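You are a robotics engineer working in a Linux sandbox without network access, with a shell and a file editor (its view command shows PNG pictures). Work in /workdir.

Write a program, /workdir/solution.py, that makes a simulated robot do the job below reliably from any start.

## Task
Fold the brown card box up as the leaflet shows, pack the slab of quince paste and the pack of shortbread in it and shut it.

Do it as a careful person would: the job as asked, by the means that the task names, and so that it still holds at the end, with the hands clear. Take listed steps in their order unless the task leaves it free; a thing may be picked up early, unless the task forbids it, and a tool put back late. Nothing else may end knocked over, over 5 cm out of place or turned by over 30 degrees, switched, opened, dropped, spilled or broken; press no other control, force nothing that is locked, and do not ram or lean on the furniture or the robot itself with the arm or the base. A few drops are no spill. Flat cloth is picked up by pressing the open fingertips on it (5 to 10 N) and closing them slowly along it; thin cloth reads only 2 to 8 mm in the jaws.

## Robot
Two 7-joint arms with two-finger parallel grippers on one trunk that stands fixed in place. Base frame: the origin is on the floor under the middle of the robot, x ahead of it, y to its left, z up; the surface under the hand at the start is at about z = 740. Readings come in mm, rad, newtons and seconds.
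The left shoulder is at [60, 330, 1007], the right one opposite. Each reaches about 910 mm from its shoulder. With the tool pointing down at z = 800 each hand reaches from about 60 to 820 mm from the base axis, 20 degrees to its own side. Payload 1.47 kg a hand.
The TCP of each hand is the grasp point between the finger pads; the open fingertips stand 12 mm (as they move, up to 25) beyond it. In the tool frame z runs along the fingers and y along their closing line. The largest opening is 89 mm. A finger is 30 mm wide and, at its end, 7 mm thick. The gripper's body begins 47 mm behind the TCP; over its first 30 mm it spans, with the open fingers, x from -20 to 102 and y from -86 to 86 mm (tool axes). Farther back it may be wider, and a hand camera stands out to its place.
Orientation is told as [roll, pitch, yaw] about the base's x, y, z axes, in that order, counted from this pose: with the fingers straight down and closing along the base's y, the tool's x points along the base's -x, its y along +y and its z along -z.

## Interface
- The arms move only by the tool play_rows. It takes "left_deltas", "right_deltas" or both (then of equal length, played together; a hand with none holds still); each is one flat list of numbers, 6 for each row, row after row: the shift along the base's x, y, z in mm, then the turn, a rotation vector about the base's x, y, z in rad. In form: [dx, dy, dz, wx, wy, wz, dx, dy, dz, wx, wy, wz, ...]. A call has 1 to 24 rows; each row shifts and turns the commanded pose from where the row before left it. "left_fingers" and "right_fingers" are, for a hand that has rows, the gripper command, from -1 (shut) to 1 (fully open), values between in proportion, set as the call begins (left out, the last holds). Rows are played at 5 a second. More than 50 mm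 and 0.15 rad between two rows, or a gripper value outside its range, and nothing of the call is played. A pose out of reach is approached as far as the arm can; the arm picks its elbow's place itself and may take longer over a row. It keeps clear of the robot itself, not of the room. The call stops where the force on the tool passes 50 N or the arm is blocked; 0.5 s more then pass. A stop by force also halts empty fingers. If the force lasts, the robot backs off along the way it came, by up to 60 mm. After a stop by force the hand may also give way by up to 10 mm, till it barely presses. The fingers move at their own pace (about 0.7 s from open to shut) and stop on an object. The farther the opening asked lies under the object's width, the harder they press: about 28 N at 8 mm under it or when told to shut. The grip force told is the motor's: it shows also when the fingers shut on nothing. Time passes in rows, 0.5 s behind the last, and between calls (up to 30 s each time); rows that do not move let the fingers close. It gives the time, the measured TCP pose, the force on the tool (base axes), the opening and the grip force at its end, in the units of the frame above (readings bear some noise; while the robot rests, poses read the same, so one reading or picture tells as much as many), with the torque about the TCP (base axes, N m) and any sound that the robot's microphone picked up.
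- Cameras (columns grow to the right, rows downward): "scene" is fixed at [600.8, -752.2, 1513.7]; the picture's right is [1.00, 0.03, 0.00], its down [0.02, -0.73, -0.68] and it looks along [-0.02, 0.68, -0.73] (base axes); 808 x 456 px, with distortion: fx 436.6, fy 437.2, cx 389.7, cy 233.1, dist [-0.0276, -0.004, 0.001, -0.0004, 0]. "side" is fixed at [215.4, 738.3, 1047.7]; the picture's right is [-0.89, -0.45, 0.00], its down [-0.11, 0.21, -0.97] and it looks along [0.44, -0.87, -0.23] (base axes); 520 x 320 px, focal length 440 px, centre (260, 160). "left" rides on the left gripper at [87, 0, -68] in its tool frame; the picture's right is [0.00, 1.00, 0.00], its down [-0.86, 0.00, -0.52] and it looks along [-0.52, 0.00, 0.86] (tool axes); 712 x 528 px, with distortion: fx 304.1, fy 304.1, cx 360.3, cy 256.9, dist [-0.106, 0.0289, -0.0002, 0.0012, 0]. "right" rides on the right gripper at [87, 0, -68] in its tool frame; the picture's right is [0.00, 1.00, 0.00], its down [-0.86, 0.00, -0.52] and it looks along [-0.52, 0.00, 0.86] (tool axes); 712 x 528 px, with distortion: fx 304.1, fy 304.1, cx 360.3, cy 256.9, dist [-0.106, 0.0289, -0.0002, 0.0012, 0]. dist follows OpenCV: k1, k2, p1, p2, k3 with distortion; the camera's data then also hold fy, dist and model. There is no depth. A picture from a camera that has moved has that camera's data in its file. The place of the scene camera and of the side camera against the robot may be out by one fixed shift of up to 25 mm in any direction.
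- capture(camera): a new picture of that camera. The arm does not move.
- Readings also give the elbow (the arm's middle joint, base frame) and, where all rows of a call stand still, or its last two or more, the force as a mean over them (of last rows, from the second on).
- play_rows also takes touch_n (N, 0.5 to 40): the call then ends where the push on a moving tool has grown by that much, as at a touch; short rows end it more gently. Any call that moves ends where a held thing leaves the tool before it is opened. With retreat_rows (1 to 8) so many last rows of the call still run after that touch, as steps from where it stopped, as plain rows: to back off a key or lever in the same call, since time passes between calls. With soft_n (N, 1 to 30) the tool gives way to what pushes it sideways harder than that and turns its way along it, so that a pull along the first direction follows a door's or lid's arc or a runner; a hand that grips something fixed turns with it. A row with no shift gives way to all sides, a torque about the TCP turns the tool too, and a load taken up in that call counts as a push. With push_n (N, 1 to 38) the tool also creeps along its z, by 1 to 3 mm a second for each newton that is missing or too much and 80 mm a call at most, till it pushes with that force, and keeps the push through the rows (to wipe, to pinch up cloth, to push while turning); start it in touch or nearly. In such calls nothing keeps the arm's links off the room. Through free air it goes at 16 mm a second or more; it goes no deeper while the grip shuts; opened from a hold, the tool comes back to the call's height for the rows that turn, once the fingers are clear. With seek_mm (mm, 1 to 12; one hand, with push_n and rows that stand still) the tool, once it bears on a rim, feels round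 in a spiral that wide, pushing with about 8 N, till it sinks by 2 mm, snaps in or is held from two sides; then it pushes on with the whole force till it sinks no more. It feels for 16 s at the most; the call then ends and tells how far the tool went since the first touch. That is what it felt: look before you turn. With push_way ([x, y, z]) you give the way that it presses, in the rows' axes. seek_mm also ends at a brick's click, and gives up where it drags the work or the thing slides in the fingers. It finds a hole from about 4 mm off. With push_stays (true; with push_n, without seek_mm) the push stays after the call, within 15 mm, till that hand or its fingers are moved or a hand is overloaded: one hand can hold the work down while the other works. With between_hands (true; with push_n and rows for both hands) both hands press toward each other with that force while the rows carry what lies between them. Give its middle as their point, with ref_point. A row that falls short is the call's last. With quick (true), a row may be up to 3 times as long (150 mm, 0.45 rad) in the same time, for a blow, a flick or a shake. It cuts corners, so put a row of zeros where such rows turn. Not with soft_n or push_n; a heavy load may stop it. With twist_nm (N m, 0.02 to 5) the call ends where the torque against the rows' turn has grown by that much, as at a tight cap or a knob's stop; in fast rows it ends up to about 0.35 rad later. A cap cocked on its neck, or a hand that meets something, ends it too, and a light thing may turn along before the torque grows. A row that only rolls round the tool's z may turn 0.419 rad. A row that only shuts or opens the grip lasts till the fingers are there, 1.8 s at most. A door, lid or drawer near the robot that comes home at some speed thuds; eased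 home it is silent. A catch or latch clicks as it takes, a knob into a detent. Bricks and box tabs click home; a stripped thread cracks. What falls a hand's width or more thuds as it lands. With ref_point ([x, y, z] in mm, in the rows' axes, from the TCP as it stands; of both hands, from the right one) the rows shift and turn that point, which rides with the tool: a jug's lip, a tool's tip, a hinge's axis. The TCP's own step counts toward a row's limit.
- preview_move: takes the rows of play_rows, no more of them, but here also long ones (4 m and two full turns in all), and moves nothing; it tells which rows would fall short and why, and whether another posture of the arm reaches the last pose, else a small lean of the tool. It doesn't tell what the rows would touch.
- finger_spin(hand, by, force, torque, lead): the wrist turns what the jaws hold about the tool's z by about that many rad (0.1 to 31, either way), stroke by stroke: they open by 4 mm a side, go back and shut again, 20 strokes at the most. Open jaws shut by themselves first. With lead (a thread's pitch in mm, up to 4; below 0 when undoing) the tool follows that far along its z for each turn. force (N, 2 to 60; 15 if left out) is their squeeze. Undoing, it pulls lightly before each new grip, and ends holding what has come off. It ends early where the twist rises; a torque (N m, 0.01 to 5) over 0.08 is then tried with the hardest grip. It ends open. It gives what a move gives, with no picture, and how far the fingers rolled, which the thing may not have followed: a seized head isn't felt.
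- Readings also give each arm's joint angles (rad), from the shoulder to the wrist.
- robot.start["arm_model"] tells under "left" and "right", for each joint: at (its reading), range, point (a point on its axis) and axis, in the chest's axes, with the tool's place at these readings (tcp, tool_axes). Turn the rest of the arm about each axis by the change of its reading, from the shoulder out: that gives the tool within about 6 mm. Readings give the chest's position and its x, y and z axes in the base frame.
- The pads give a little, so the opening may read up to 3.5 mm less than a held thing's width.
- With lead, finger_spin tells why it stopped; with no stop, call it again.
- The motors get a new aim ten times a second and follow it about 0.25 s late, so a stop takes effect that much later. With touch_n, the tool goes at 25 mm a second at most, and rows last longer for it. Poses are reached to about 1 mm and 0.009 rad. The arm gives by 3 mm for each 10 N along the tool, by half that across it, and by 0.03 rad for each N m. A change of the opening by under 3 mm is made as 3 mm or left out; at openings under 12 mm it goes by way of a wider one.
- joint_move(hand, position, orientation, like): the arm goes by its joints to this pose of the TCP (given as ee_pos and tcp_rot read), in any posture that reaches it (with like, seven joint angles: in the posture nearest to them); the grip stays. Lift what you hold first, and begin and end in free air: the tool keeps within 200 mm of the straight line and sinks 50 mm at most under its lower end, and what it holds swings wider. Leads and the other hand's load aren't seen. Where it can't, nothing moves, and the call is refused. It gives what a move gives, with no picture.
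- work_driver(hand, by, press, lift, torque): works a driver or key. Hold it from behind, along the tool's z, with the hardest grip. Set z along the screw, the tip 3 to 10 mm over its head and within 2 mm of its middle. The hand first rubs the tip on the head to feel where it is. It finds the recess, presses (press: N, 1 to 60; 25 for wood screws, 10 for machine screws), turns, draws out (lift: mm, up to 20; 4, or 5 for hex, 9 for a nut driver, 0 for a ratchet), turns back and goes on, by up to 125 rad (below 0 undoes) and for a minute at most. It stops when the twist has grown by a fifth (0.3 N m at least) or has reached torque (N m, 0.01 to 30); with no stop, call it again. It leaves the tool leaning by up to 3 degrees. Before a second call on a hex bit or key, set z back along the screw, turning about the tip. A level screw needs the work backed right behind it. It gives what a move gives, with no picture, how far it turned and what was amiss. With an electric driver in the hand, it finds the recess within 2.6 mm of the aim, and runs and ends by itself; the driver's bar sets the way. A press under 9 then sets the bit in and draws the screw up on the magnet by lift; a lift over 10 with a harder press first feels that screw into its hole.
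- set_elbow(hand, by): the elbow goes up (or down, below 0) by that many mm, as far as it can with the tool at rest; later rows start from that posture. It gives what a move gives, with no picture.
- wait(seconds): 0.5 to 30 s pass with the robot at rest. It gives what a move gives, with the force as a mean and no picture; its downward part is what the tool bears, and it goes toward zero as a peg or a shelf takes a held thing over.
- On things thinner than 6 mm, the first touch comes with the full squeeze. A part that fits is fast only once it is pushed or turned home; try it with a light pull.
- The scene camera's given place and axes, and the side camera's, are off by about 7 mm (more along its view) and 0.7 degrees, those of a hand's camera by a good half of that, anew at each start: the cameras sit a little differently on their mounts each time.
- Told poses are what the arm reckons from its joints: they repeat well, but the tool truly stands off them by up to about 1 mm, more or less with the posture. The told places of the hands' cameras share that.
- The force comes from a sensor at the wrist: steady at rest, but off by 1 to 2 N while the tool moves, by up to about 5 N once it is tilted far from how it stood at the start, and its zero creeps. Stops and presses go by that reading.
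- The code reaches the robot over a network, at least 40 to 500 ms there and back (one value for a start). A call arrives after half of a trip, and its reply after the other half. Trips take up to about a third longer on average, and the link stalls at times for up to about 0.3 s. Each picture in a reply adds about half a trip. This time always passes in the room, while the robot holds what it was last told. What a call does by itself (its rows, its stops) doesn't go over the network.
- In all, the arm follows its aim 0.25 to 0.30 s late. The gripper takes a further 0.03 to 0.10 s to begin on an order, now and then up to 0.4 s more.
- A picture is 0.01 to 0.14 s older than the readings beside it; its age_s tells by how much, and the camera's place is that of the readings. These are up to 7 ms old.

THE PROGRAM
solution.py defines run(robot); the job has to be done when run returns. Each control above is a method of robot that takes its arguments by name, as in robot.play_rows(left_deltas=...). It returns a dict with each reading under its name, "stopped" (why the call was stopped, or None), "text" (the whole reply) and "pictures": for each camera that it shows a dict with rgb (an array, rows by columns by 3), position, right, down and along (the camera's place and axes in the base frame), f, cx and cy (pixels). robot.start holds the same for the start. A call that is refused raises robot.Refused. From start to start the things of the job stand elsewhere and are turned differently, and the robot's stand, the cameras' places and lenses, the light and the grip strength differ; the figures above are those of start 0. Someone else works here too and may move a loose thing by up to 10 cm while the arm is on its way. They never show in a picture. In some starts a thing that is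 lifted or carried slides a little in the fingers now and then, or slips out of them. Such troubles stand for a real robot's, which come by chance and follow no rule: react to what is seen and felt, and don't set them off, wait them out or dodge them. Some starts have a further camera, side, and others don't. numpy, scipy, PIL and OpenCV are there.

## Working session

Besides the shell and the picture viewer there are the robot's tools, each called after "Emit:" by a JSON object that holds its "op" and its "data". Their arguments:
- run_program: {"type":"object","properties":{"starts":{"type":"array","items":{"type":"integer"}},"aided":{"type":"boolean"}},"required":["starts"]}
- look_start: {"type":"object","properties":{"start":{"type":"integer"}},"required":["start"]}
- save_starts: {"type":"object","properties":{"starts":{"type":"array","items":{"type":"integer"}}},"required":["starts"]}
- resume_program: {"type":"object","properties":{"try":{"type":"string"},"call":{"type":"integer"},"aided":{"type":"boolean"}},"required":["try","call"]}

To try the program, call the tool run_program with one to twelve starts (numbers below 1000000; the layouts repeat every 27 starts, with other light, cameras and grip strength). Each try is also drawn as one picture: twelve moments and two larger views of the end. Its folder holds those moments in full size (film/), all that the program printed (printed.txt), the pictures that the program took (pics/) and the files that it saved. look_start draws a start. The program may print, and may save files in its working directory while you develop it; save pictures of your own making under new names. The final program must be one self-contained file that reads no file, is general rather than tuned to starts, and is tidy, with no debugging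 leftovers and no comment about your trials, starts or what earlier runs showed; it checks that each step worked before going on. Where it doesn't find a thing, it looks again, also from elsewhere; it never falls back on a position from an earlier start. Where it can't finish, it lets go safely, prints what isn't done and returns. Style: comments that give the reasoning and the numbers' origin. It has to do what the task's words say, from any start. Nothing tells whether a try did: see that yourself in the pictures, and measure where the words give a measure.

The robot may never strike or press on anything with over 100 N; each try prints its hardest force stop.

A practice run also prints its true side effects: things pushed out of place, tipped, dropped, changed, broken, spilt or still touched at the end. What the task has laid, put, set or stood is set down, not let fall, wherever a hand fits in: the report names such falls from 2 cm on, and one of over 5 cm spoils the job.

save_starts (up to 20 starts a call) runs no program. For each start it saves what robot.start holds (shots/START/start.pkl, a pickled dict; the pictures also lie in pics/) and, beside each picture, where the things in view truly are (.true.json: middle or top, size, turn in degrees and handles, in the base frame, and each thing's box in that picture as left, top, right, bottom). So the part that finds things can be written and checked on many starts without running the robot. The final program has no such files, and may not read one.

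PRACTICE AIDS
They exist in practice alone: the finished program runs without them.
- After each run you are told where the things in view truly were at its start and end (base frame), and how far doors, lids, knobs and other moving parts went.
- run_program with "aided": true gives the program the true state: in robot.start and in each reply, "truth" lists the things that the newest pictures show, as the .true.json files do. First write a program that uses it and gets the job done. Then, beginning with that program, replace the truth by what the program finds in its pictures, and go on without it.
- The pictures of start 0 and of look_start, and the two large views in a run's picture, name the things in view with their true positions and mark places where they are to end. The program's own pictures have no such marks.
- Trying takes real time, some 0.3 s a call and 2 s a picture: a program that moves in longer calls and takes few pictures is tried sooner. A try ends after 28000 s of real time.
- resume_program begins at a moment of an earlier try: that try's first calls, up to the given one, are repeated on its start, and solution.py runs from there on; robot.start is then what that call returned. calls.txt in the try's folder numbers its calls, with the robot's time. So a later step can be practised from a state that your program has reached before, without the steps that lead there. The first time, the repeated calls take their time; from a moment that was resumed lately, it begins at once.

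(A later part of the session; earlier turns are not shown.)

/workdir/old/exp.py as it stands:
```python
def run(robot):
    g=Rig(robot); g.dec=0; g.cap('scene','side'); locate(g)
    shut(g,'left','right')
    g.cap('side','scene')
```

```bash
cd /workdir && cat p1.py
```

```text
"""Fold the brown card box, pack the quince paste and the shortbread, shut the lid.

The flat blank is first slid to a place where both arms reach all of it. One hand then holds it
down while the other folds. The hand cameras follow the box with a model of its panels.

Lengths are in mm, forces in N, angles in degrees. A pose is (x, y, z, spin, lean x, lean y): the
place of the shut fingertips, the hand's turn about its own axis (0: camera on the far side), and
a level vector that tells how far, and which way, the hand's body leans from upright.
"""
import re

import cv2
import numpy as np
from scipy.spatial.transform import Rotation

TABLE = 740.0                       # height of the table top, as given
UP = np.array([0.0, 0.0, 1.0])
SHUT_TIP = 25.0                     # the shut fingertips stand this far beyond the TCP
OPEN = 89.0                         # largest opening
FINGER_WIDE, FINGER_THICK = 30.0, 7.0


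class Failed(Exception):
    """A step could not be done; the message says which."""


def vec(*values):
    return np.array(values, float)


def unit(vector):
    return vector / np.linalg.norm(vector)


def polar(angle):
    return vec(np.cos(np.radians(angle)), np.sin(np.radians(angle)))


def turn(angle, axis=UP):
    return Rotation.from_rotvec(np.radians(angle) * np.asarray(axis, float)).as_matrix()


def leaning(lean):
    """Rotation that tips the upright towards the level vector `lean`, by that vector's length."""
    return turn(1.0, (-lean[1], lean[0], 0.0))


def tool_axes(pose):
    return leaning(pose[4:]) @ turn(pose[3]) @ np.diag([1.0, -1.0, -1.0])


def shifted(pose, shift):
    return pose + np.r_[shift, 0.0, 0.0, 0.0]


def at_least(pose, height):
    return np.r_[pose[:2], max(pose[2], TABLE + height), pose[3:]]


def wrapped(angle, period=360.0):
    return (angle + period / 2) % period - period / 2


def tip_setback(width):
    """How far the fingertips stand behind their shut place: each swings on a link 55 mm long."""
    return 54.7 - np.sqrt(55.0 ** 2 - (width / 2 - 9.0) ** 2)


def hand_pose(point, spin, lean=(0.0, 0.0), width=0.0, offset=(0.0, 0.0)):
    """Pose that puts the fingertips' middle, or the place `offset` beside it, at `point`."""
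    return np.r_[np.asarray(point, float) - leaning(lean) @ vec(*offset, tip_setback(width)), spin, lean]


# ------------------------------------------------------------------------------------------------
# The arms

class Rig:
    """The robot with its newest readings; plays paths of poses as rows."""

    def __init__(self, robot):
        self.robot = robot
        self.reply = robot.start
        self.heard = ''
        self.left, self.right = Arm(self, 'left'), Arm(self, 'right')

    def call(self, control, **arguments):
        reply = getattr(self.robot, control)(**arguments)
        if control != 'capture':        # a picture comes without readings
            self.reply = reply
        self.heard += reply.get('heard') or ''
        return reply

    def wait(self, seconds):
        self.call('wait', seconds=seconds)

    def play(self, paths, widths=None, carrying=False, **options):
        """Play one list of poses for each arm. Returns None, or 'touch', 'slip' or 'blocked'."""
        arms, count = list(paths), max(len(path) for path in paths.values())
        rows = [[paths[arm][min(row, len(paths[arm]) - 1)] for arm in arms] for row in range(count)]
        for arm, width in (widths or {}).items():
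            options[arm.name + '_fingers'] = float(np.clip(2 * width / OPEN - 1, -1, 1))
        stops = 0
        while rows and stops < 5:
            # A stop sets the aims back, so that the way to the next row may take several.
            parts = max(len(arm.path(pose, step=45, swing=7.1)) for arm, pose in zip(arms, rows[0]))
            rows[:1] = np.linspace([arm.aim for arm in arms], rows[0], parts + 1)[1:]
            deltas = {arm.name + '_deltas': arm.rows(path) for arm, path in zip(arms, zip(*rows[:24]))}
            stopped = self.call('play_rows', **deltas, **options)['stopped']
            for arm in arms:
                arm.catch_up(stopped or 'out of reach' in self.reply['text'])
            if not stopped:
                rows = rows[24:]
                continue
            holders = [arm for arm in (self.left, self.right) if arm.press and arm not in arms]
            if 'as was asked' in stopped:
                return 'touch'
            if 'held thing left' in stopped:
                # Leaving card that the fingers only pressed on is told as a slip too.
                if carrying:
                    return 'slip'
            elif holders and f'{holders[0].name} hand' in stopped:
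                # A jolt of the box has overloaded the hand that holds it, and so ended its push.
                holders[0].catch_up(stopped)
                holders[0].bear_down(holders[0].press)
            else:
                return 'blocked'
            row = re.search(r'row (\d+)', stopped)
            rows = rows[min(max(1, int(row.group(1)) - 1) if row else 0, len(rows) - 1):]
            stops += 1
        return 'blocked' if rows else None


class Arm:
    """One arm. `aim` is the commanded pose, which under load is not where the hand stands."""

    def __init__(self, rig, name):
        self.rig, self.name = rig, name
        self.side = 1.0 if name == 'left' else -1.0
        self.model = rig.robot.start['arm_model'][name]
        self.shoulder = vec(*self.model['point'][0][:2])
        self.zero = np.zeros(3)
        self.press = 0.0        # the force with which the hand is to hold the box down
        self.aim = np.zeros(6)
        self.aim = self.pose()

    def read(self, key):
        return np.array(self.rig.reply[f'{self.name}_{key}'], float)

    def force(self):
        return self.read('ft_force') - self.zero

    def tare(self):
        """In free air: take the force reading as zero, and the aim as reached."""
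        self.zero = self.read('ft_force')
        self.aim = self.pose()

    def pose(self):
        axes = Rotation.from_euler('xyz', self.read('tcp_rot')).as_matrix() @ np.diag([-1.0, 1.0, -1.0])
        up = -axes[:, 2]
        lean = np.degrees(up[:2] / np.sinc(np.arccos(min(up[2], 1.0)) / np.pi))
        ahead = leaning(lean).T @ axes[:, 0]
        spin = self.aim[3] + wrapped(np.degrees(np.arctan2(ahead[1], ahead[0])) - self.aim[3])
        return np.r_[self.read('ee_pos') - SHUT_TIP * up, spin, lean]

    def compliance(self):
        """How far the fingertips give per newton, as a matrix: soft joints, and a soft hand."""
        axes, points, frame, origin = [], [], np.eye(3), np.zeros(3)
        changes = np.degrees(self.read('joint angles') - self.model['at'])
        for axis, point, change in zip(self.model['axis'], self.model['point'], changes):
            axes.append(frame @ axis)
            points.append(frame @ point + origin)
            frame = turn(change, axes[-1]) @ frame
            origin = points[-1] - frame @ point
        along = tool_axes(self.aim)[:, 2]
        levers = np.cross(axes, frame @ self.model['tcp'] + origin + 20 * along - np.array(points))
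        # Fitted to how the hand gives way when it pushes on the table; the outer joints are softer.
        joints = 0.82e-6 * vec(1, 1, 1.5, 1.5, 1.5, 1.9, 1.9)
        return (levers.T * joints) @ levers + 0.17 * np.eye(3) + 0.13 * np.outer(along, along)

    def rows(self, path):
        deltas = []
        for pose in path:
            before, after = tool_axes(self.aim), tool_axes(pose)
            deltas += list(pose[:3] - self.aim[:3] - SHUT_TIP * (after - before)[:, 2])
            deltas += list(Rotation.from_matrix(after @ before.T).as_rotvec())
            self.aim = np.array(pose, float)
        return [float(delta) for delta in deltas]

    def catch_up(self, stopped):
        """Rows are relative, so errors add up: in free air the measured pose corrects the aim."""
        if stopped:
            self.aim = self.pose()
        elif np.linalg.norm(self.force()) < 1.5:
            self.aim = self.aim + 0.6 * (self.pose() - self.aim)

    def reckon_aim(self):
        """After a force-led push the aim lies beyond the hand by what the arm gives."""
        self.aim[:3] = self.pose()[:3] - self.compliance() @ self.force()

    def path(self, *poses, step=30.0, swing=7.0):
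        """Straight lines through the poses, in rows of at most `step` mm and `swing` degrees."""
        rows, start = [], self.aim
        for pose in poses:
            change = pose - start
            count = int(max(1, np.ceil(np.linalg.norm(change[:3]) / step), np.ceil(np.linalg.norm(change[3:]) / swing)))
            rows += [start + change * (row + 1) / count for row in range(count)]
            start = pose
        return rows

    def attempt(self, *poses, step=30.0, swing=7.0, width=None, **options):
        widths = None if width is None else {self: width}
        return self.rig.play({self: self.path(*poses, step=step, swing=swing)}, widths, **options)

    def move(self, *poses, **options):
        if self.attempt(*poses, **options) == 'blocked':
            raise Failed(f'the {self.name} hand was blocked')

    def touch(self, pose, force=2.0, step=2.0):
        """Go slowly towards the pose; True if the hand met something on the way."""
        return self.attempt(pose, step=step, touch_n=force) is not None

    def raised(self, height):
        return at_least(self.aim, height)

    def travel(self, pose, height, width=None):
        """Go to a pose with an empty hand, by way of a safe height over the table."""
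        self.keep_unwound()
        self.move(self.raised(height), at_least(pose, height), pose, step=40, width=width)
        self.tare()

    def push(self, way, force, poses=None, rows=5, **options):
        """Creep along `way` till the push is `force`, and keep it so through the poses."""
        self.move(*(poses or [self.aim] * rows), push_n=float(force), push_way=[float(x) for x in way], **options)
        self.reckon_aim()

    def load(self, reaction, rows=7, **options):
        """Build up a force on the hand; creeping the way the arm gives keeps side forces out."""
        way = -unit(self.compliance() @ reaction)
        self.push(way, -reaction @ way, rows=rows, **options)

    def bear_down(self, force):
        """Press down, and keep pressing while the other hand works."""
        self.press = force
        self.load(force * UP, push_stays=True)

    def drag(self, lowest, force, shift):
        """Go down on a thing, press on it and draw it along by a level shift; False if nothing is there."""
        touched = self.touch(lowest)
        if touched:
            self.load(force * UP, rows=4)
            self.push(-UP, force, self.path(shifted(self.aim, np.r_[shift, 0]), step=10))
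        self.let_off(60 * UP)
        return touched

    def let_off(self, shift):
        """Take the load off where the hand stands, so that it drags nothing along; then leave."""
        self.press = 0.0
        self.reckon_aim()
        here = np.r_[self.pose()[:3], self.aim[3:]]
        self.move(*self.path(here, step=8), shifted(here, shift), step=15)
        self.tare()

    def lean_to_reach(self, point):
        """Upright, the hand reaches 725 mm from the shoulder; each degree of lean adds 4 mm."""
        out = np.asarray(point[:2]) - self.shoulder
        return -unit(out) * np.clip((np.linalg.norm(out) - 690) / 4, 0, 40)

    def outlook(self, x=520, y=250):
        """High over the table, with the camera looking nearly straight down."""
        return vec(x, y * self.side, TABLE + 370, 0, -24, 0)

    def unwind(self):
        """Go to the outlook by the joints, into a posture with the elbow up and all joints in mid range."""
        self.move(self.raised(370), np.r_[450, 300 * self.side, TABLE + 370, self.aim[3:]], step=40)
        pose = self.outlook()
        axes = tool_axes(pose)
        reply = self.rig.call(
            'joint_move', hand=self.name, position=[float(x) for x in pose[:3] - SHUT_TIP * axes[:, 2]],
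            orientation=[float(x) for x in Rotation.from_matrix(axes @ np.diag([-1.0, 1.0, -1.0])).as_euler('xyz')],
            like=[0.0, 0.2, 0.3, 1.6, 0.0, 1.3, 0.1])
        self.aim = pose
        self.tare()
        if reply['stopped']:
            raise Failed(f'the {self.name} arm was blocked')

    def keep_unwound(self):
        """Near the shoulder the first and third joints can wind up against each other, towards their ends."""
        if abs(self.read('joint angles')[0]) > 1.9:
            self.unwind()

    def let_go(self):
        """Set down a slab if the hand has one, open a little, and rise clear."""
        width = float(self.read('width'))
        self.let_off(np.zeros(3))
        if width > 40 and self.read('finger_force') > 8:
            self.touch(np.r_[self.aim[:2], TABLE + 2, self.aim[3:]], 4.0, step=4)
        self.move(self.aim, width=width + 10)
        self.move(self.raised(260), step=15)
```

```bash
cd /workdir && cat dev.py; cat rx.py; cat l.sh w.sh
```

```text
# ---- development only
import json,sys,traceback
JL=[]; JF=open('joints.jsonl','w'); LOG=open('log.txt','w'); META=open('meta.jsonl','w')
def log(*a): print(*a,file=LOG,flush=True)
I=lambda a,d=0:' '.join(f'{x:.{d}f}' for x in a)
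def tname(name,m):
    if isinstance(name,str): return {'base':'','front':'front wall','top':'wall top','inner':'inner wall','back':'back wall','lid':'lid','flap':'lid flap'}[name]
    if name[0]=='tab': return 'none'
    lr='right' if name[1]*m>0 else 'left'
    return lr+{'side':' side','wing':' lid wing','ear':(' back ear' if name[-1]>0 else ' front ear')}[name[0]]
def short(n): return n[:2].upper() if isinstance(n,str) else n[0][0].upper()+'nf'[n[1]>0]+('FB'[n[2]>0] if len(n)>2 else '')
class Truth:
    def __init__(s): s.T={}; s.fresh=set(); s.box=Box(); s.first=True
    def note(s,r):
        t=r.get('truth')
        if not t: return
        t={x['name'].replace('brown card box','').strip():x for x in (t['things'] if isinstance(t,dict) else t)}
        s.T.update(t); s.fresh=set(t)
        if '' not in t: return
        c=vec(*t['']['centre'][:2])
        if s.first:
            k=[k for k in('back wall','lid','front wall','left back ear','right back ear') if k in t]
            if not k: return
            s.box.mirror=float(np.sign((t[k[0]]['pivot'][1]-c[1])*(-1 if k[0]=='front wall' else 1))); s.first=False
        m=s.box.mirror
        for n in PANELS:
            if n!='base' and tname(n,m) in t: s.box.folds[n]=t[tname(n,m)]['now']
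        b0=Box(); b0.folds=s.box.folds; fr=b0.frames(); P=[0j]; Q=[complex(*c)]
        for n,(par,at,out,ol) in PANELS.items():
            if n!='base' and tname(n,m) in t and (par=='base' or abs(s.box.folds['back'])<1 and abs(s.box.folds['lid'])<1 and n in('lid','flap')):
                p=fr[par][0]@at+fr[par][1]; P.append(complex(p[0],m*p[1])); Q.append(complex(*t[tname(n,m)]['pivot'][:2]))
        P,Q=np.array(P),np.array(Q); y0=wrapped(t['']['yaw'],90) if abs(wrapped(t['']['yaw'],90))<35 or len(P)<2 else None
        z=((Q-Q.mean())*np.conj(P-P.mean())).sum()
        if y0 is not None: z+=1e4*np.exp(1j*np.radians(y0))
        o=Q.mean()-P.mean()*z/abs(z); s.box.place=vec(o.real,o.imag,np.degrees(np.angle(z)))
    def line(s):
        return f"| {I(s.box.place)} t{s.T['']['tilt']} "+' '.join(f"{short(n)}{'=' if tname(n,s.box.mirror) in s.fresh else '?'}{a:.0f}" for n,a in s.box.folds.items() if abs(a)>2.4) if '' in s.T else ''
TR=Truth()
def caller():
    f=sys._getframe(1); who=[]
    while f and len(who)<2:
        if isinstance(f.f_locals.get('self'),Job) and f.f_code.co_name[0]!='<': who.append(f.f_code.co_name)
        f=f.f_back
    return '/'.join(who)
class DevRig(Rig):
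    n=0; job=None; prev=''
    def call(s,control,**a):
        r=super().call(control,**a); s.n+=1; TR.note(r)
        if control=='capture':
            print(json.dumps(dict(n=s.n,cam=a['camera'],tag=caller(),place=TR.box.place.tolist(),mirror=TR.box.mirror,folds=list(TR.box.folds.values()),T={k:v for k,v in TR.T.items() if k in TR.fresh and 'moves' not in v},
                est=s.job.box.place.tolist(),estfolds=list(s.job.box.folds.values()),arms={x.name:[x.pose().tolist(),float(x.read('width'))] for x in(s.left,s.right)})),file=META,flush=True)
            return r
        f=sys._getframe(1); who=[]
        while f and len(who)<1:
            if isinstance(f.f_locals.get('self'),Job): who.append(f'{f.f_code.co_name}:{f.f_lineno}')
            f=f.f_back
        b=s.job.box; B=b.axes(); out=[]
        for x in(s.left,s.right):
            F=x.force()@B; h='H' if x is s.job.lid_arm else 'F' if x is s.job.front_arm else x.name[0]
            if x.name+'_deltas' in a or a.get('hand')==x.name: out.append(f"{h}({I((x.pose()[:3]-b.world((0,0,0)))@B)}) f({I(F)}) w{x.read('width'):.0f}"+(f" J[{I(x.read('joint angles'),1)}]" if JOINTS or 'reach' in r['text'] or abs(x.read('joint angles')[[0,2,4,6]]).max()>2.85 else ''))
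            elif np.linalg.norm(F)>1.5: out.append(f"{h}f({I(F)})")
        extra=[l[:130] for l in r['text'].split('\n') if not re.match(r'(time|chest|truth|stop|(left|right)(_| joints allow))',l)]
        JL.append([BASE+s.n,*who,s.left.read('joint angles').tolist(),s.right.read('joint angles').tolist(),s.left.aim.round().tolist(),s.right.aim.round().tolist()]); print(json.dumps(JL[-1]),file=JF,flush=True)
        st=r['stopped']; t=TR.line(); t,s.prev=('' if t==s.prev else t),t
        log(BASE+s.n,*who,*out,*extra,'' if not st else 'TOUCH' if 'as was asked' in st else 'LEFT' if 'held thing left' in st else 'STOP '+st[:60],t)
        return r
    tag=''
Rig=DevRig
def errs(job):
    b=job.box
    if '' not in TR.fresh or TR.first: return I(b.place,1)
    return 'err '+I(b.place-TR.box.place,1)
class DevEyes(Eyes):
    counts=score=0
    def fit(s,box,pictures,share,*a,**k):
        p=box.place.copy(); ok=super().fit(box,pictures,share,*a,**k); t=TR.line(); t,s.rig.prev=('' if t==s.rig.prev else t),t
        log('   fit',ok,I(s.counts),'moved',I(box.place-p,1),errs(s.rig.job),*([I(c.mount,1) for c in s.cameras.values()] if len(pictures)>5 else []),t); return ok
    def find_slab(s,slab,*a,**k):
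        ok=super().find_slab(slab,*a,**k); t=TR.T.get(slab.name)
        log('   slab',slab.name[:4],ok,f'{s.score:.2f}',I(slab.place) if slab.place is not None else '',*(['true',I(t['centre']),t['yaw'],'tilt',t['tilt']] if t else [])); return ok
    def find_tilted(s,slab,*a):
        ok=super().find_tilted(slab,*a); log('   tilted',ok,I(slab.place)); return ok
    def measure_fold(s,box,name,*a):
        r=super().measure_fold(box,name,*a)
        if PEEK: s.rig.call('capture',camera='scene')
        log('   fold',short(name),r and round(r,1),f'{s.score:.2f}',*([TR.line()] if PEEK else [])); return r
    def map_table(s,P):
        f=s.table_edge is None; super().map_table(P)
        if f: log('   edge',s.table_edge)
Eyes=DevEyes
def state(j):
    return dict(place=j.box.place.tolist(),mirror=j.box.mirror,folds=[float(x) for x in j.box.folds.values()],edge=j.eyes.table_edge and float(j.eyes.table_edge),cams=[[c.mount.tolist(),c.table.tolist()] for c in j.eyes.cameras.values()],
        goods=[[None if g.place is None else g.place.tolist(),g.floor,g in j.packed] for g in j.goods],arms=[[a.aim.tolist(),a.zero.tolist(),a.press] for a in j.arms],heard=j.rig.heard)
def restore(j,S):
    j.box.place=vec(*S['place']); j.box.mirror=S['mirror']; j.box.folds=dict(zip(PANELS,S['folds'])); j.eyes.table_edge=S['edge']; j.rig.heard=S['heard']
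    for c,(m,t) in zip(j.eyes.cameras.values(),S['cams']): c.mount,c.table=vec(*m),vec(*t)
    for g,(p,f,k) in zip(j.goods,S['goods']):
        g.place,g.floor=vec(*p),f
        if k: j.packed.append(g)
    for a,(p,z,f) in zip(j.arms,S['arms']): a.aim,a.zero,a.press=vec(*p),vec(*z),f
    j.front_arm,j.lid_arm=j.arms[::-1] if j.box.mirror>0 else j.arms; j.eyes.bare=MAP_X>S['edge']
STATES=open('states.jsonl','w')
def traced(name):
    f=getattr(Job,name)
    def g(s,*a,**k):
        log('==',name,BASE+s.rig.n,f"{s.rig.reply['time']:.0f}s"); print(json.dumps([BASE+s.rig.n,name,state(s)]),file=STATES,flush=True); return f(s,*a,**k)
    g.__name__=name; setattr(Job,name,g)
for n in 'get_ready calibrate fold_sides fold_ears fold_front crease_wall_top tuck_inner_wall press_tabs_home fold_wings_and_flap raise_back_wall lift_lid pack carry_in shut_lid tuck_flap'.split(): traced(n)
BASE=0; STATE=None; JOINTS=False; PEEK=False
ARM_MODEL={'left': {'at': [0.0127, 0.2234, 0.3046, 1.746, -0.0714, 1.1839, -2.8042], 'point': [[60.0, 330.0, 0.0], [60.0, 330.0, 0.0], [124.9, 329.2, 285.7], [173.5, 312.8, 274.6], [502.2, 203.4, 216.7], [502.2, 203.4, 216.7], [573.8, 178.3, 119.6]], 'axis': [[0.0, 0.0, -1.0], [0.0127, 0.9999, 0.0], [-0.2215, 0.0028, -0.9751], [0.3046, 0.9502, -0.0665], [-0.8736, 0.3064, 0.3781], [0.3309, 0.9437, -0.0004], [0.001, 0.0001, 1.0]], 'tcp': [573.6, 178.3, -30.2]}, 'right': {'at': [-1.121, 0.5714, 1.5563, 1.7996, -0.584, 1.3706, -2.5779], 'point': [[60.0, -330.0, 0.0], [60.0, -330.0, 0.0], [128.9, -472.7, 246.5], [176.4, -450.4, 246.0], [494.0, -300.6, 241.4], [494.0, -300.6, 241.4], [558.3, -260.0, 144.4]], 'axis': [[0.0, 0.0, 1.0], [0.9006, 0.4347, 0.0], [0.2351, -0.487, 0.8412], [-0.3525, 0.7638, 0.5407], [0.8288, 0.5231, -0.1985], [-0.5337, 0.8457, 0.0003], [0.0001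, 0.0005, -1.0]], 'tcp': [558.3, -259.9, -5.3]}}
EXP=None
def run(robot):
    global BASE
    resumed=robot.start['time']>1
    if resumed:
        robot.start.setdefault('arm_model',ARM_MODEL); TR.first=False; TR.box.mirror=STATE['mirror']
    else: BASE=0
    TR.note(robot.start); job=Job(robot); job.rig.job=job
    if resumed: restore(job,STATE)
    try:
        for step in (EXP(job) if resumed else [x[1] for x in job.steps()]): step()
        log('DONE',TR.line(),[(TR.T[g.name]['centre'],TR.T[g.name]['yaw']) for g in job.goods if g.name in TR.T])
    except Exception as e:
        log('FAILED',traceback.format_exc()[-500:] if not isinstance(e,Failed) else e); print('FAILED',e)
        for arm in sorted(job.arms,key=lambda arm:arm.press): arm.let_go()
import sys,json
# rx.py rundir statecall call  < body : resume at any call, with the job's state from an earlier traced call
S=[json.loads(l) for l in open(sys.argv[1]+'/states.jsonl')]; S=[s for s in S if s[0]==int(sys.argv[2])][-1]
body=''.join('    '+l for l in sys.stdin)
open('exp.py','w').write(f"\nBASE={sys.argv[3]}; STATE={S[2]!r}\ndef EXP(s):\n    F,H=s.front_arm,s.lid_arm\n"+("" if sys.argv[2]==sys.argv[3] else "    for a in s.arms: a.aim=a.pose(); a.reckon_aim()\n")+body+"    return []\n")
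tail -n ${1:-60} ${2:-$(ls -d runs/* | tail -1)}/log.txt | cut -c1-230 | sed 's/S[nf].\(8[0-9]\|90\) \?//g; s/E[nf][FB].\(8[0-9]\|9[012]\) \?//g; s/FR.\(89\|90\) TO.8[01] IN.9[89] \?/T /; s/-0\([ )]\)/0\1/g; s/ t0 / /'
# one-line digests: only what is unusual
for r in "$@"; do python3 - $r <<'P'
import sys,re,numpy as np
L=open(sys.argv[1]+'/log.txt').read().split('\n'); out=[]; E=[]
for l in L:
    m=re.search(r'fit (True|False) (\d+) (\d+).*err (\S+) (\S+) (\S+)',l)
    if m:
        E.append([float(x) for x in m.groups()[3:]])
        if m[1]=='False': out.append(f'nofit{m[2]}/{m[3]}')
    if l.startswith('   fold'): out.append(':'.join(l.split()[1:]))
    if l.startswith('   edge'): out.append(l.strip())
    if 'slab' in l[:8] and 'False' in l: out.append(l.strip()[:60])
    if 'STOP' in l or 'FAILED' in l: out.append('**'+l.split('|')[0][:170]+'**')
    if l.startswith('==') and re.search('carry|tuck|calib',l): out.append(l[3:8]+l.split()[2])
    if 'heard' in l: out.append(l.split()[0]+':'+re.search(r'heard: ([^|]*)',l)[1].strip()[:40])
    if 'reach' in l: out.append('OOR'+l.split()[0])
    if l.startswith('DONE'): out.append('DONE')
print(sys.argv[1][5:],'maxerr',abs(np.array(E or [[0]])).max(0),' '.join(out))
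P
done
```

```bash
cd /workdir && ls runs | tail -30 && grep -h "tuck_inner_wall:" runs/07[0-9]*/log.txt runs/06[5-9]*/log.txt 2>/dev/null | cut -c1-150 | head -60; cat runs/081*/log.txt | cut -c1-200
```

```text
071_start77
072_start77
073_start77
074_start108
074_start112
074_start125
075_start109
075_start110
075_start111
075_start114
075_start115
075_start116
075_start120
076_start110
077_start110
077_start87
078_start122
078_start126
078_start127
078_start129
078_start131
078_start132
078_start133
078_start134
078_start137
078_start141
079_start134
079_start137
080_start137
081_start137
178 tuck_inner_wall:1149 F(0 -179 110) f(-0 -0 -0) w42 Hf(0 3 27)  
179 tuck_inner_wall:1150 F(-0 -155 54) f(-0 -1 0) w42 Hf(1 2 26)  | 461 112 1 t0 FR=30 TO=60 Sn=80 EnF=85 EnB=89 Sf=79 EfF=89 EfB=88
180 tuck_inner_wall:1151 F(-0 -76 63) f(-1 -2 1) w42 Hf(0 3 27)  | 461 112 1 t0 FR=83 TO=65 IN=3 Sn=80 EnF=93 EnB=89 Sf=79 EfF=93 EfB=88
181 tuck_inner_wall:1152 F(0 -68 53) f(-2 1 7) w43 Hf(0 3 27)  | 461 112 1 t0 FR=90 TO=74 IN=12 Sn=85 EnF=107 EnB=89 Sf=85 EfF=108 EfB=88
182 tuck_inner_wall:1153 F(-1 -68 11) f(1 -0 2) w42 Hf(-0 2 28)  | 461 112 1 t0 FR=89 TO=94 IN=48 Sn=90 EnF=90 EnB=89 Sf=90 EfF=90 EfB=88
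183 tuck_inner_wall:1153 F(-1 -68 5) f(0 -1 2) w42 Hf(-1 2 28)  | 461 112 1 t0 FR=89 TO=95 IN=47 Sn=90 EnF=90 EnB=89 Sf=90 EfF=90 EfB=88
184 tuck_inner_wall:1156 F(-1 -73 5) f(-0 2 -0) w32 Hf(-0 2 28)  | 461 112 1 t0 FR=89 TO=96 IN=60 Sn=90 EnF=90 EnB=89 Sf=90 EfF=90 EfB=88
185 tuck_inner_wall:1156 F(-2 -77 6) f(0 3 -6) w24 Hf(-1 2 28)  | 461 112 1 t1 FR=89 TO=86 IN=79 Sn=89 EnF=90 EnB=89 Sf=89 EfF=90 EfB=88
195 tuck_inner_wall:1146 F(0 -111 49) f(-0 -0 0) w60 Hf(-1 -0 26)  | 460 115 2 t0 FR=39 TO=56 IN=42 Sn=82 EnF=85 EnB=89 Sf=81 EfF=89 EfB=88
196 tuck_inner_wall:1147 F(2 -93 61) f(-11 -14 21) w48 Hf(-0 -0 26)  | 460 115 2 t0 FR=54 TO=93 IN=-16 Sn=82 EnF=85 EnB=89 Sf=81 EfF=89 EfB=88
197 tuck_inner_wall:1153 F(4 -70 55) f(-4 -3 12) w44 Hf(-1 1 2) STOP stopped in row 19 (left hand): the force on the tool passed  | 461 113 2 t0 FR=73
195 tuck_inner_wall:1146 F(0 -164 91) f(-1 0 -0) w42 Hf(-1 -0 27)  | 460 115 2 t0 FR=42 TO=56 IN=41 Sn=82 EnF=85 EnB=89 Sf=81 EfF=89 EfB=88
196 tuck_inner_wall:1147 F(1 -100 50) f(-1 -0 0) w42 Hf(-1 -0 26)  | 460 115 2 t0 FR=54 TO=62 IN=45 Sn=82 EnF=85 EnB=89 Sf=81 EfF=89 EfB=88
197 tuck_inner_wall:1147 F(0 -72 50) f(1 -2 2) w42 Hf(-1 -1 26)  | 460 115 2 t0 FR=88 TO=58 IN=44 Sn=90 EnF=123 EnB=89 Sf=91 EfF=131 EfB=88
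198 tuck_inner_wall:1154 F(3 -74 12) f(-1 -13 18) w51 Hf(-2 0 28)  | 460 115 2 t0 FR=91 TO=50 IN=53 Sn=84 EnF=97 EnB=89 Sf=92 EfF=127 EfB=88
199 tuck_inner_wall:1157 F(3 -74 12) f(3 -4 11) w51 Hf(-2 0 29)  | 460 115 2 t0 FR=89 TO=52 IN=51 Sn=84 EnF=95 EnB=89 Sf=91 EfF=125 EfB=88
200 tuck_inner_wall:1157 F(2 -76 13) f(3 -1 5) w48 Hf(-2 0 29)  | 460 115 2 t0 FR=88 TO=54 IN=50 Sn=84 EnF=92 EnB=89 Sf=91 EfF=124 EfB=88
201 tuck_inner_wall:1157 F(1 -80 16) f(2 -1 4) w42 Hf(-2 1 29)  | 460 115 2 t0 FR=88 TO=55 IN=50 Sn=84 EnF=92 EnB=89 Sf=91 EfF=123 EfB=88
202 tuck_inner_wall:1157 F(1 -82 16) f(1 -0 6) w41 Hf(-2 0 29)  | 460 115 2 t0 FR=86 TO=57 IN=49 Sn=84 EnF=89 EnB=89 Sf=90 EfF=120 EfB=88
203 tuck_inner_wall:1157 F(1 -82 16) f(-1 -1 9) w41 Hf(-2 0 29)  
204 tuck_inner_wall:1159 F(2 -82 16) f(-1 0 28) w42 Hf(-1 -0 28)  | 460 115 2 t0 FR=86 TO=60 IN=46 Sn=84 EnF=90 EnB=89 Sf=91 EfF=121 EfB=88
205 tuck_inner_wall:1160 F(2 -82 18) f(-0 -3 4) w37 Hf(-2 0 29)  | 460 115 2 t0 FR=88 TO=59 IN=45 Sn=85 EnF=93 EnB=89 Sf=90 EfF=116 EfB=88
206 tuck_inner_wall:1161 F(-4 -85 45) f(-1 -1 3) w32 Hf(-2 0 29) LEFT | 460 115 2 t0 FR=84 TO=57 IN=41 Sn=83 EnF=88 EnB=89 Sf=83 EfF=90 EfB=88
207 tuck_inner_wall:1161 F(0 -84 100) f(-0 0 0) w29 Hf(-2 0 29)  | 460 115 2 t0 FR=52 TO=56 IN=41 Sn=82 EnF=85 EnB=89 Sf=81 EfF=88 EfB=88
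195 tuck_inner_wall:1147 F(0 -138 98) f(-0 0 -0) w89 Hf(-1 -0 26)  | 460 115 2 t0 FR=42 TO=56 IN=41 Sn=82 EnF=85 EnB=89 Sf=81 EfF=89 EfB=88
196 tuck_inner_wall:1148 F(1 -81 60) f(-0 -0 -0) w89 Hf(-1 -0 27)  | 460 115 2 t0 FR=51 TO=55 IN=41 Sn=82 EnF=85 EnB=89 Sf=81 EfF=89 EfB=88
197 tuck_inner_wall:1150 F(0 -81 60) f(-2 -2 -1) w42 Hf(-1 -0 27)  | 460 115 2 t0 FR=81 TO=53 IN=40 Sn=82 EnF=88 EnB=89 Sf=81 EfF=93 EfB=88
198 tuck_inner_wall:1151 F(-0 -70 54) f(1 -4 0) w42 Hf(-1 -0 27)  | 460 115 2 t0 FR=91 TO=47 IN=41 Sn=82 EnF=97 EnB=89 Sf=82 EfF=103 EfB=88
199 tuck_inner_wall:1157 F(1 -70 17) f(-2 -9 14) w48 Hf(-1 -0 26)  | 460 115 2 t0 FR=90 TO=50 IN=97 Sn=86 EnF=92 EnB=89 Sf=86 EfF=92 EfB=88
200 tuck_inner_wall:1157 F(2 -71 9) f(0 -9 10) w47 Hf(-1 0 27)  | 460 115 2 t0 FR=90 TO=58 IN=98 Sn=87 EnF=91 EnB=89 Sf=87 EfF=91 EfB=88
201 tuck_inner_wall:1160 F(1 -76 8) f(3 -6 1) w31 Hf(-1 0 27)  | 460 115 2 t0 FR=90 TO=75 IN=80 Sn=88 EnF=91 EnB=89 Sf=88 EfF=91 EfB=88
202 tuck_inner_wall:1160 F(-1 -79 9) f(1 -5 -2) w23 Hf(-3 1 28)  | 460 115 2 t0 FR=90 TO=76 IN=88 Sn=88 EnF=90 EnB=89 Sf=88 EfF=90 EfB=88
203 tuck_inner_wall:1160 F(-1 -82 11) f(2 -4 -4) w18 Hf(-3 2 28)  | 460 115 2 t0 FR=89 TO=77 IN=92 Sn=88 EnF=90 EnB=89 Sf=88 EfF=90 EfB=88
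204 tuck_inner_wall:1160 F(-1 -84 12) f(2 -4 -3) w13 Hf(-3 2 29)  | 460 114 2 t0 FR=90 TO=70 IN=106 Sn=88 EnF=90 EnB=89 Sf=88 EfF=90 EfB=88
205 tuck_inner_wall:1160 F(-1 -86 12) f(-3 -7 4) w9 Hf(-2 2 28)  | 460 114 2 t0 FR=90 TO=70 IN=110 Sn=88 EnF=90 EnB=89 Sf=88 EfF=90 EfB=88
206 tuck_inner_wall:1162 F(-1 -86 11) f(-3 -6 28) w9 Hf(-2 1 28)  | 460 114 2 t0 FR=90 TO=73 IN=107 Sn=88 EnF=90 EnB=89 Sf=88 EfF=90 EfB=88
207 tuck_inner_wall:1163 F(-2 -86 11) f(0 -0 0) w30 Hf(-3 2 28)  | 460 114 2 t0 FR=90 TO=75 IN=104 Sn=88 EnF=90 EnB=89 Sf=88 EfF=90 EfB=88
208 tuck_inner_wall:1164 F(-4 -84 92) f(0 0 0) w30 Hf(-2 1 28)  | 460 114 2 t0 FR=90 TO=76 IN=103 Sn=88 EnF=90 EnB=89 Sf=88 EfF=90 EfB=88
195 tuck_inner_wall:1161 F(0 -138 98) f(-0 0 -0) w89 Hf(-1 -0 26)  | 460 115 2 t0 FR=42 TO=56 IN=41 Sn=82 EnF=85 EnB=89 Sf=81 EfF=89 EfB=88
196 tuck_inner_wall:1162 F(1 -81 60) f(-0 -0 -0) w89 Hf(-1 -0 27)  | 460 115 2 t0 FR=51 TO=55 IN=41 Sn=82 EnF=85 EnB=89 Sf=81 EfF=89 EfB=88
197 tuck_inner_wall:1164 F(0 -81 60) f(-2 -2 -1) w42 Hf(-1 -0 27)  | 460 115 2 t0 FR=81 TO=53 IN=40 Sn=82 EnF=88 EnB=89 Sf=81 EfF=93 EfB=88
198 tuck_inner_wall:1165 F(-0 -70 54) f(1 -4 0) w42 Hf(-1 -0 27)  | 460 115 2 t0 FR=91 TO=47 IN=41 Sn=82 EnF=97 EnB=89 Sf=82 EfF=103 EfB=88
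199 tuck_inner_wall:1171 F(1 -70 17) f(-2 -9 14) w48 Hf(-1 -0 26)  | 460 115 2 t0 FR=90 TO=50 IN=97 Sn=86 EnF=92 EnB=89 Sf=86 EfF=92 EfB=88
200 tuck_inner_wall:1171 F(2 -71 9) f(0 -9 10) w47 Hf(-1 0 27)  | 460 115 2 t0 FR=90 TO=58 IN=98 Sn=87 EnF=91 EnB=89 Sf=87 EfF=91 EfB=88
201 tuck_inner_wall:1175 F(1 -76 8) f(3 -6 1) w31 Hf(-1 0 27)  | 460 115 2 t0 FR=90 TO=75 IN=80 Sn=88 EnF=91 EnB=89 Sf=88 EfF=91 EfB=88
202 tuck_inner_wall:1175 F(-1 -79 9) f(1 -5 -2) w23 Hf(-3 1 28)  | 460 115 2 t0 FR=90 TO=76 IN=88 Sn=88 EnF=90 EnB=89 Sf=88 EfF=90 EfB=88
203 tuck_inner_wall:1175 F(-1 -82 11) f(2 -4 -4) w18 Hf(-3 2 28)  | 460 115 2 t0 FR=89 TO=77 IN=92 Sn=88 EnF=90 EnB=89 Sf=88 EfF=90 EfB=88
204 tuck_inner_wall:1175 F(-1 -84 12) f(2 -4 -3) w13 Hf(-3 2 29)  | 460 114 2 t0 FR=90 TO=70 IN=106 Sn=88 EnF=90 EnB=89 Sf=88 EfF=90 EfB=88
205 tuck_inner_wall:1175 F(-1 -86 12) f(-3 -7 4) w9 Hf(-2 2 28)  | 460 114 2 t0 FR=90 TO=70 IN=110 Sn=88 EnF=90 EnB=89 Sf=88 EfF=90 EfB=88
206 tuck_inner_wall:1177 F(-1 -86 11) f(-3 -6 28) w9 Hf(-2 1 28)  | 460 114 2 t0 FR=90 TO=73 IN=107 Sn=88 EnF=90 EnB=89 Sf=88 EfF=90 EfB=88
207 tuck_inner_wall:1178 F(-2 -86 11) f(0 -0 0) w30 Hf(-3 2 28)  | 460 114 2 t0 FR=90 TO=75 IN=104 Sn=88 EnF=90 EnB=89 Sf=88 EfF=90 EfB=88
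208 tuck_inner_wall:1179 F(-4 -84 92) f(0 0 0) w30 Hf(-2 1 28)  | 460 114 2 t0 FR=90 TO=76 IN=103 Sn=88 EnF=90 EnB=89 Sf=88 EfF=90 EfB=88
209 tuck_inner_wall:1201 Hf(1 2 28) F(0 -179 110) f(-0 0 -0) w42  
210 tuck_inner_wall:1202 Hf(1 2 27) F(0 -155 54) f(-0 -1 0) w42  | 504 -115 -0 t0 FR=30 TO=59 Sn=80 EnF=88 EnB=86 Sf=79 EfF=85 EfB=87
211 tuck_inner_wall:1203 Hf(1 2 27) F(0 -75 65) f(-1 -2 3) w42  | 504 -115 -0 t0 FR=84 TO=61 Sn=80 EnF=93 EnB=86 Sf=79 EfF=94 EfB=87
212 tuck_inner_wall:1204 Hf(1 2 27) F(0 -68 53) f(-1 1 7) w43  | 504 -115 -0 t0 FR=91 TO=72 IN=10 Sn=85 EnF=108 EnB=86 Sf=84 EfF=108 EfB=87
213 tuck_inner_wall:1205 Hf(1 2 27) F(0 -67 13) f(1 -1 4) w42  | 504 -115 -0 t0 FR=90 TO=98 IN=42 Sn=90 EnF=92 EnB=86 Sf=90 EfF=92 EfB=87
214 tuck_inner_wall:1205 Hf(1 2 27) F(-1 -67 5) f(-0 1 2) w43  | 504 -115 -0 t0 FR=90 TO=98 IN=44 Sn=90 EnF=91 EnB=86 Sf=90 EfF=91 EfB=87
215 tuck_inner_wall:1209 Hf(-1 3 29) F(-1 -73 5) f(3 2 -5) w31  | 504 -116 -0 t0 FR=89 TO=96 IN=60 Sn=90 EnF=90 EnB=86 Sf=90 EfF=90 EfB=87
216 tuck_inner_wall:1209 Hf(-0 2 28) F(-2 -78 7) f(-2 -0 -2) w23 LEFT | 504 -116 -1 t0 FR=89 TO=72 IN=93 Sn=88 EnF=90 EnB=86 Sf=88 EfF=90 EfB=87
185 Hf(1 3 27) F(1 -71 58) f(-1 -1 4) w42  | 508 -106 1 t0 FR=91 TO=70 IN=5 Sn=82 EnF=109 EnB=89 Sf=83 EfF=106 EfB=88
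186 Hf(0 3 27) Ff(-1 -1 2)  | 508 -106 1 t0 FR=91 TO=70 IN=5 Sn=82 EnF=110 EnB=89 Sf=83 EfF=106 EfB=88
187 Hf(1 3 27) F(1 -70 57) f(-0 -1 1) w42 LEFT | 508 -106 1 t0 FR=92 TO=70 IN=5 Sn=83 EnF=111 EnB=89 Sf=84 EfF=107 EfB=88
188 Hf(1 2 27) F(1 -67 57) f(-1 -1 3) w42 TOUCH | 508 -106 1 t0 FR=92 TO=72 IN=8 Sn=84 EnF=111 EnB=89 Sf=85 EfF=108 EfB=88
189 Hf(0 3 27) F(1 -67 59) f(0 -1 1) w42  | 508 -106 1 t0 FR=91 TO=72 IN=6 Sn=84 EnF=110 EnB=89 Sf=84 EfF=107 EfB=88
190 Hf(0 3 27) Ff(1 -1 2)  
191 Hf(1 2 27) F(1 -67 57) f(-1 -1 4) w42 TOUCH | 508 -106 1 t0 FR=91 TO=74 IN=8 Sn=85 EnF=110 EnB=89 Sf=85 EfF=107 EfB=88
192 Hf(1 3 27) F(1 -69 58) f(-1 -1 1) w42  | 508 -106 1 t0 FR=91 TO=74 IN=7 Sn=85 EnF=110 EnB=89 Sf=85 EfF=106 EfB=88
193 Hf(1 3 27) Ff(-1 -1 1)  
194 Hf(1 3 27) F(2 -67 51) f(-3 -2 4) w42 TOUCH | 508 -106 1 t0 FR=91 TO=84 IN=11 Sn=90 EnF=108 EnB=89 Sf=89 EfF=106 EfB=88
195 Hf(1 3 27) F(2 -68 52) f(0 -0 1) w42  | 508 -106 1 t0 FR=90 TO=84 IN=10 Sn=89 EnF=106 EnB=89 Sf=89 EfF=92 EfB=88
196 Hf(1 3 27) Ff(-0 -1 2)  | 508 -106 1 t0 FR=90 TO=84 IN=10 Sn=89 EnF=106 EnB=89 Sf=89 EfF=90 EfB=88
197 Hf(1 3 27) F(2 -68 47) f(-0 -1 4) w42 TOUCH | 508 -106 1 t0 FR=90 TO=88 IN=13 Sn=91 EnF=106 EnB=89 Sf=89 EfF=90 EfB=88
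198 Hf(1 3 27) F(1 -69 49) f(-1 1 2) w42  | 508 -106 1 t0 FR=90 TO=88 IN=11 Sn=91 EnF=105 EnB=89 Sf=89 EfF=90 EfB=88
199 Hf(1 2 27) Ff(-1 1 2)  | 508 -106 1 t0 FR=90 TO=89 IN=11 Sn=91 EnF=104 EnB=89 Sf=89 EfF=90 EfB=88
200 Hf(2 2 26) F(1 -68 47) f(-2 -0 4) w42 TOUCH | 508 -106 1 t0 FR=90 TO=89 IN=13 Sn=91 EnF=104 EnB=89 Sf=89 EfF=90 EfB=88
201 Hf(1 2 27) F(1 -68 49) f(-1 -2 1) w42  | 508 -106 1 t0 FR=90 TO=89 IN=10 Sn=91 EnF=103 EnB=89 Sf=89 EfF=91 EfB=88
202 Hf(1 3 27) Ff(-1 -2 1)  
203 Hf(1 2 27) F(2 -68 45) f(-0 -1 3) w42 TOUCH | 508 -106 1 t0 FR=90 TO=90 IN=16 Sn=91 EnF=101 EnB=89 Sf=89 EfF=90 EfB=88
204 Hf(1 3 27) F(2 -68 47) f(1 1 2) w42  | 508 -106 1 t0 FR=90 TO=91 IN=13 Sn=91 EnF=99 EnB=89 Sf=89 EfF=90 EfB=88
205 Hf(1 3 27) Ff(2 1 2)  | 508 -106 1 t0 FR=89 TO=91 IN=13 Sn=91 EnF=98 EnB=89 Sf=89 EfF=90 EfB=88
206 Hf(1 2 27) F(1 -68 38) f(-0 -1 9) w43  | 508 -106 1 t0 FR=90 TO=90 IN=27 Sn=92 EnF=97 EnB=89 Sf=89 EfF=91 EfB=88
DONE | 508 -106 1 t0 FR=90 TO=90 IN=27 Sn=91 EnF=97 EnB=89 Sf=89 EfF=91 EfB=88 [([724.0, -377.0, 748.0], -7.0), ([682.0, 365.0, 748.0], 0.0)]
```

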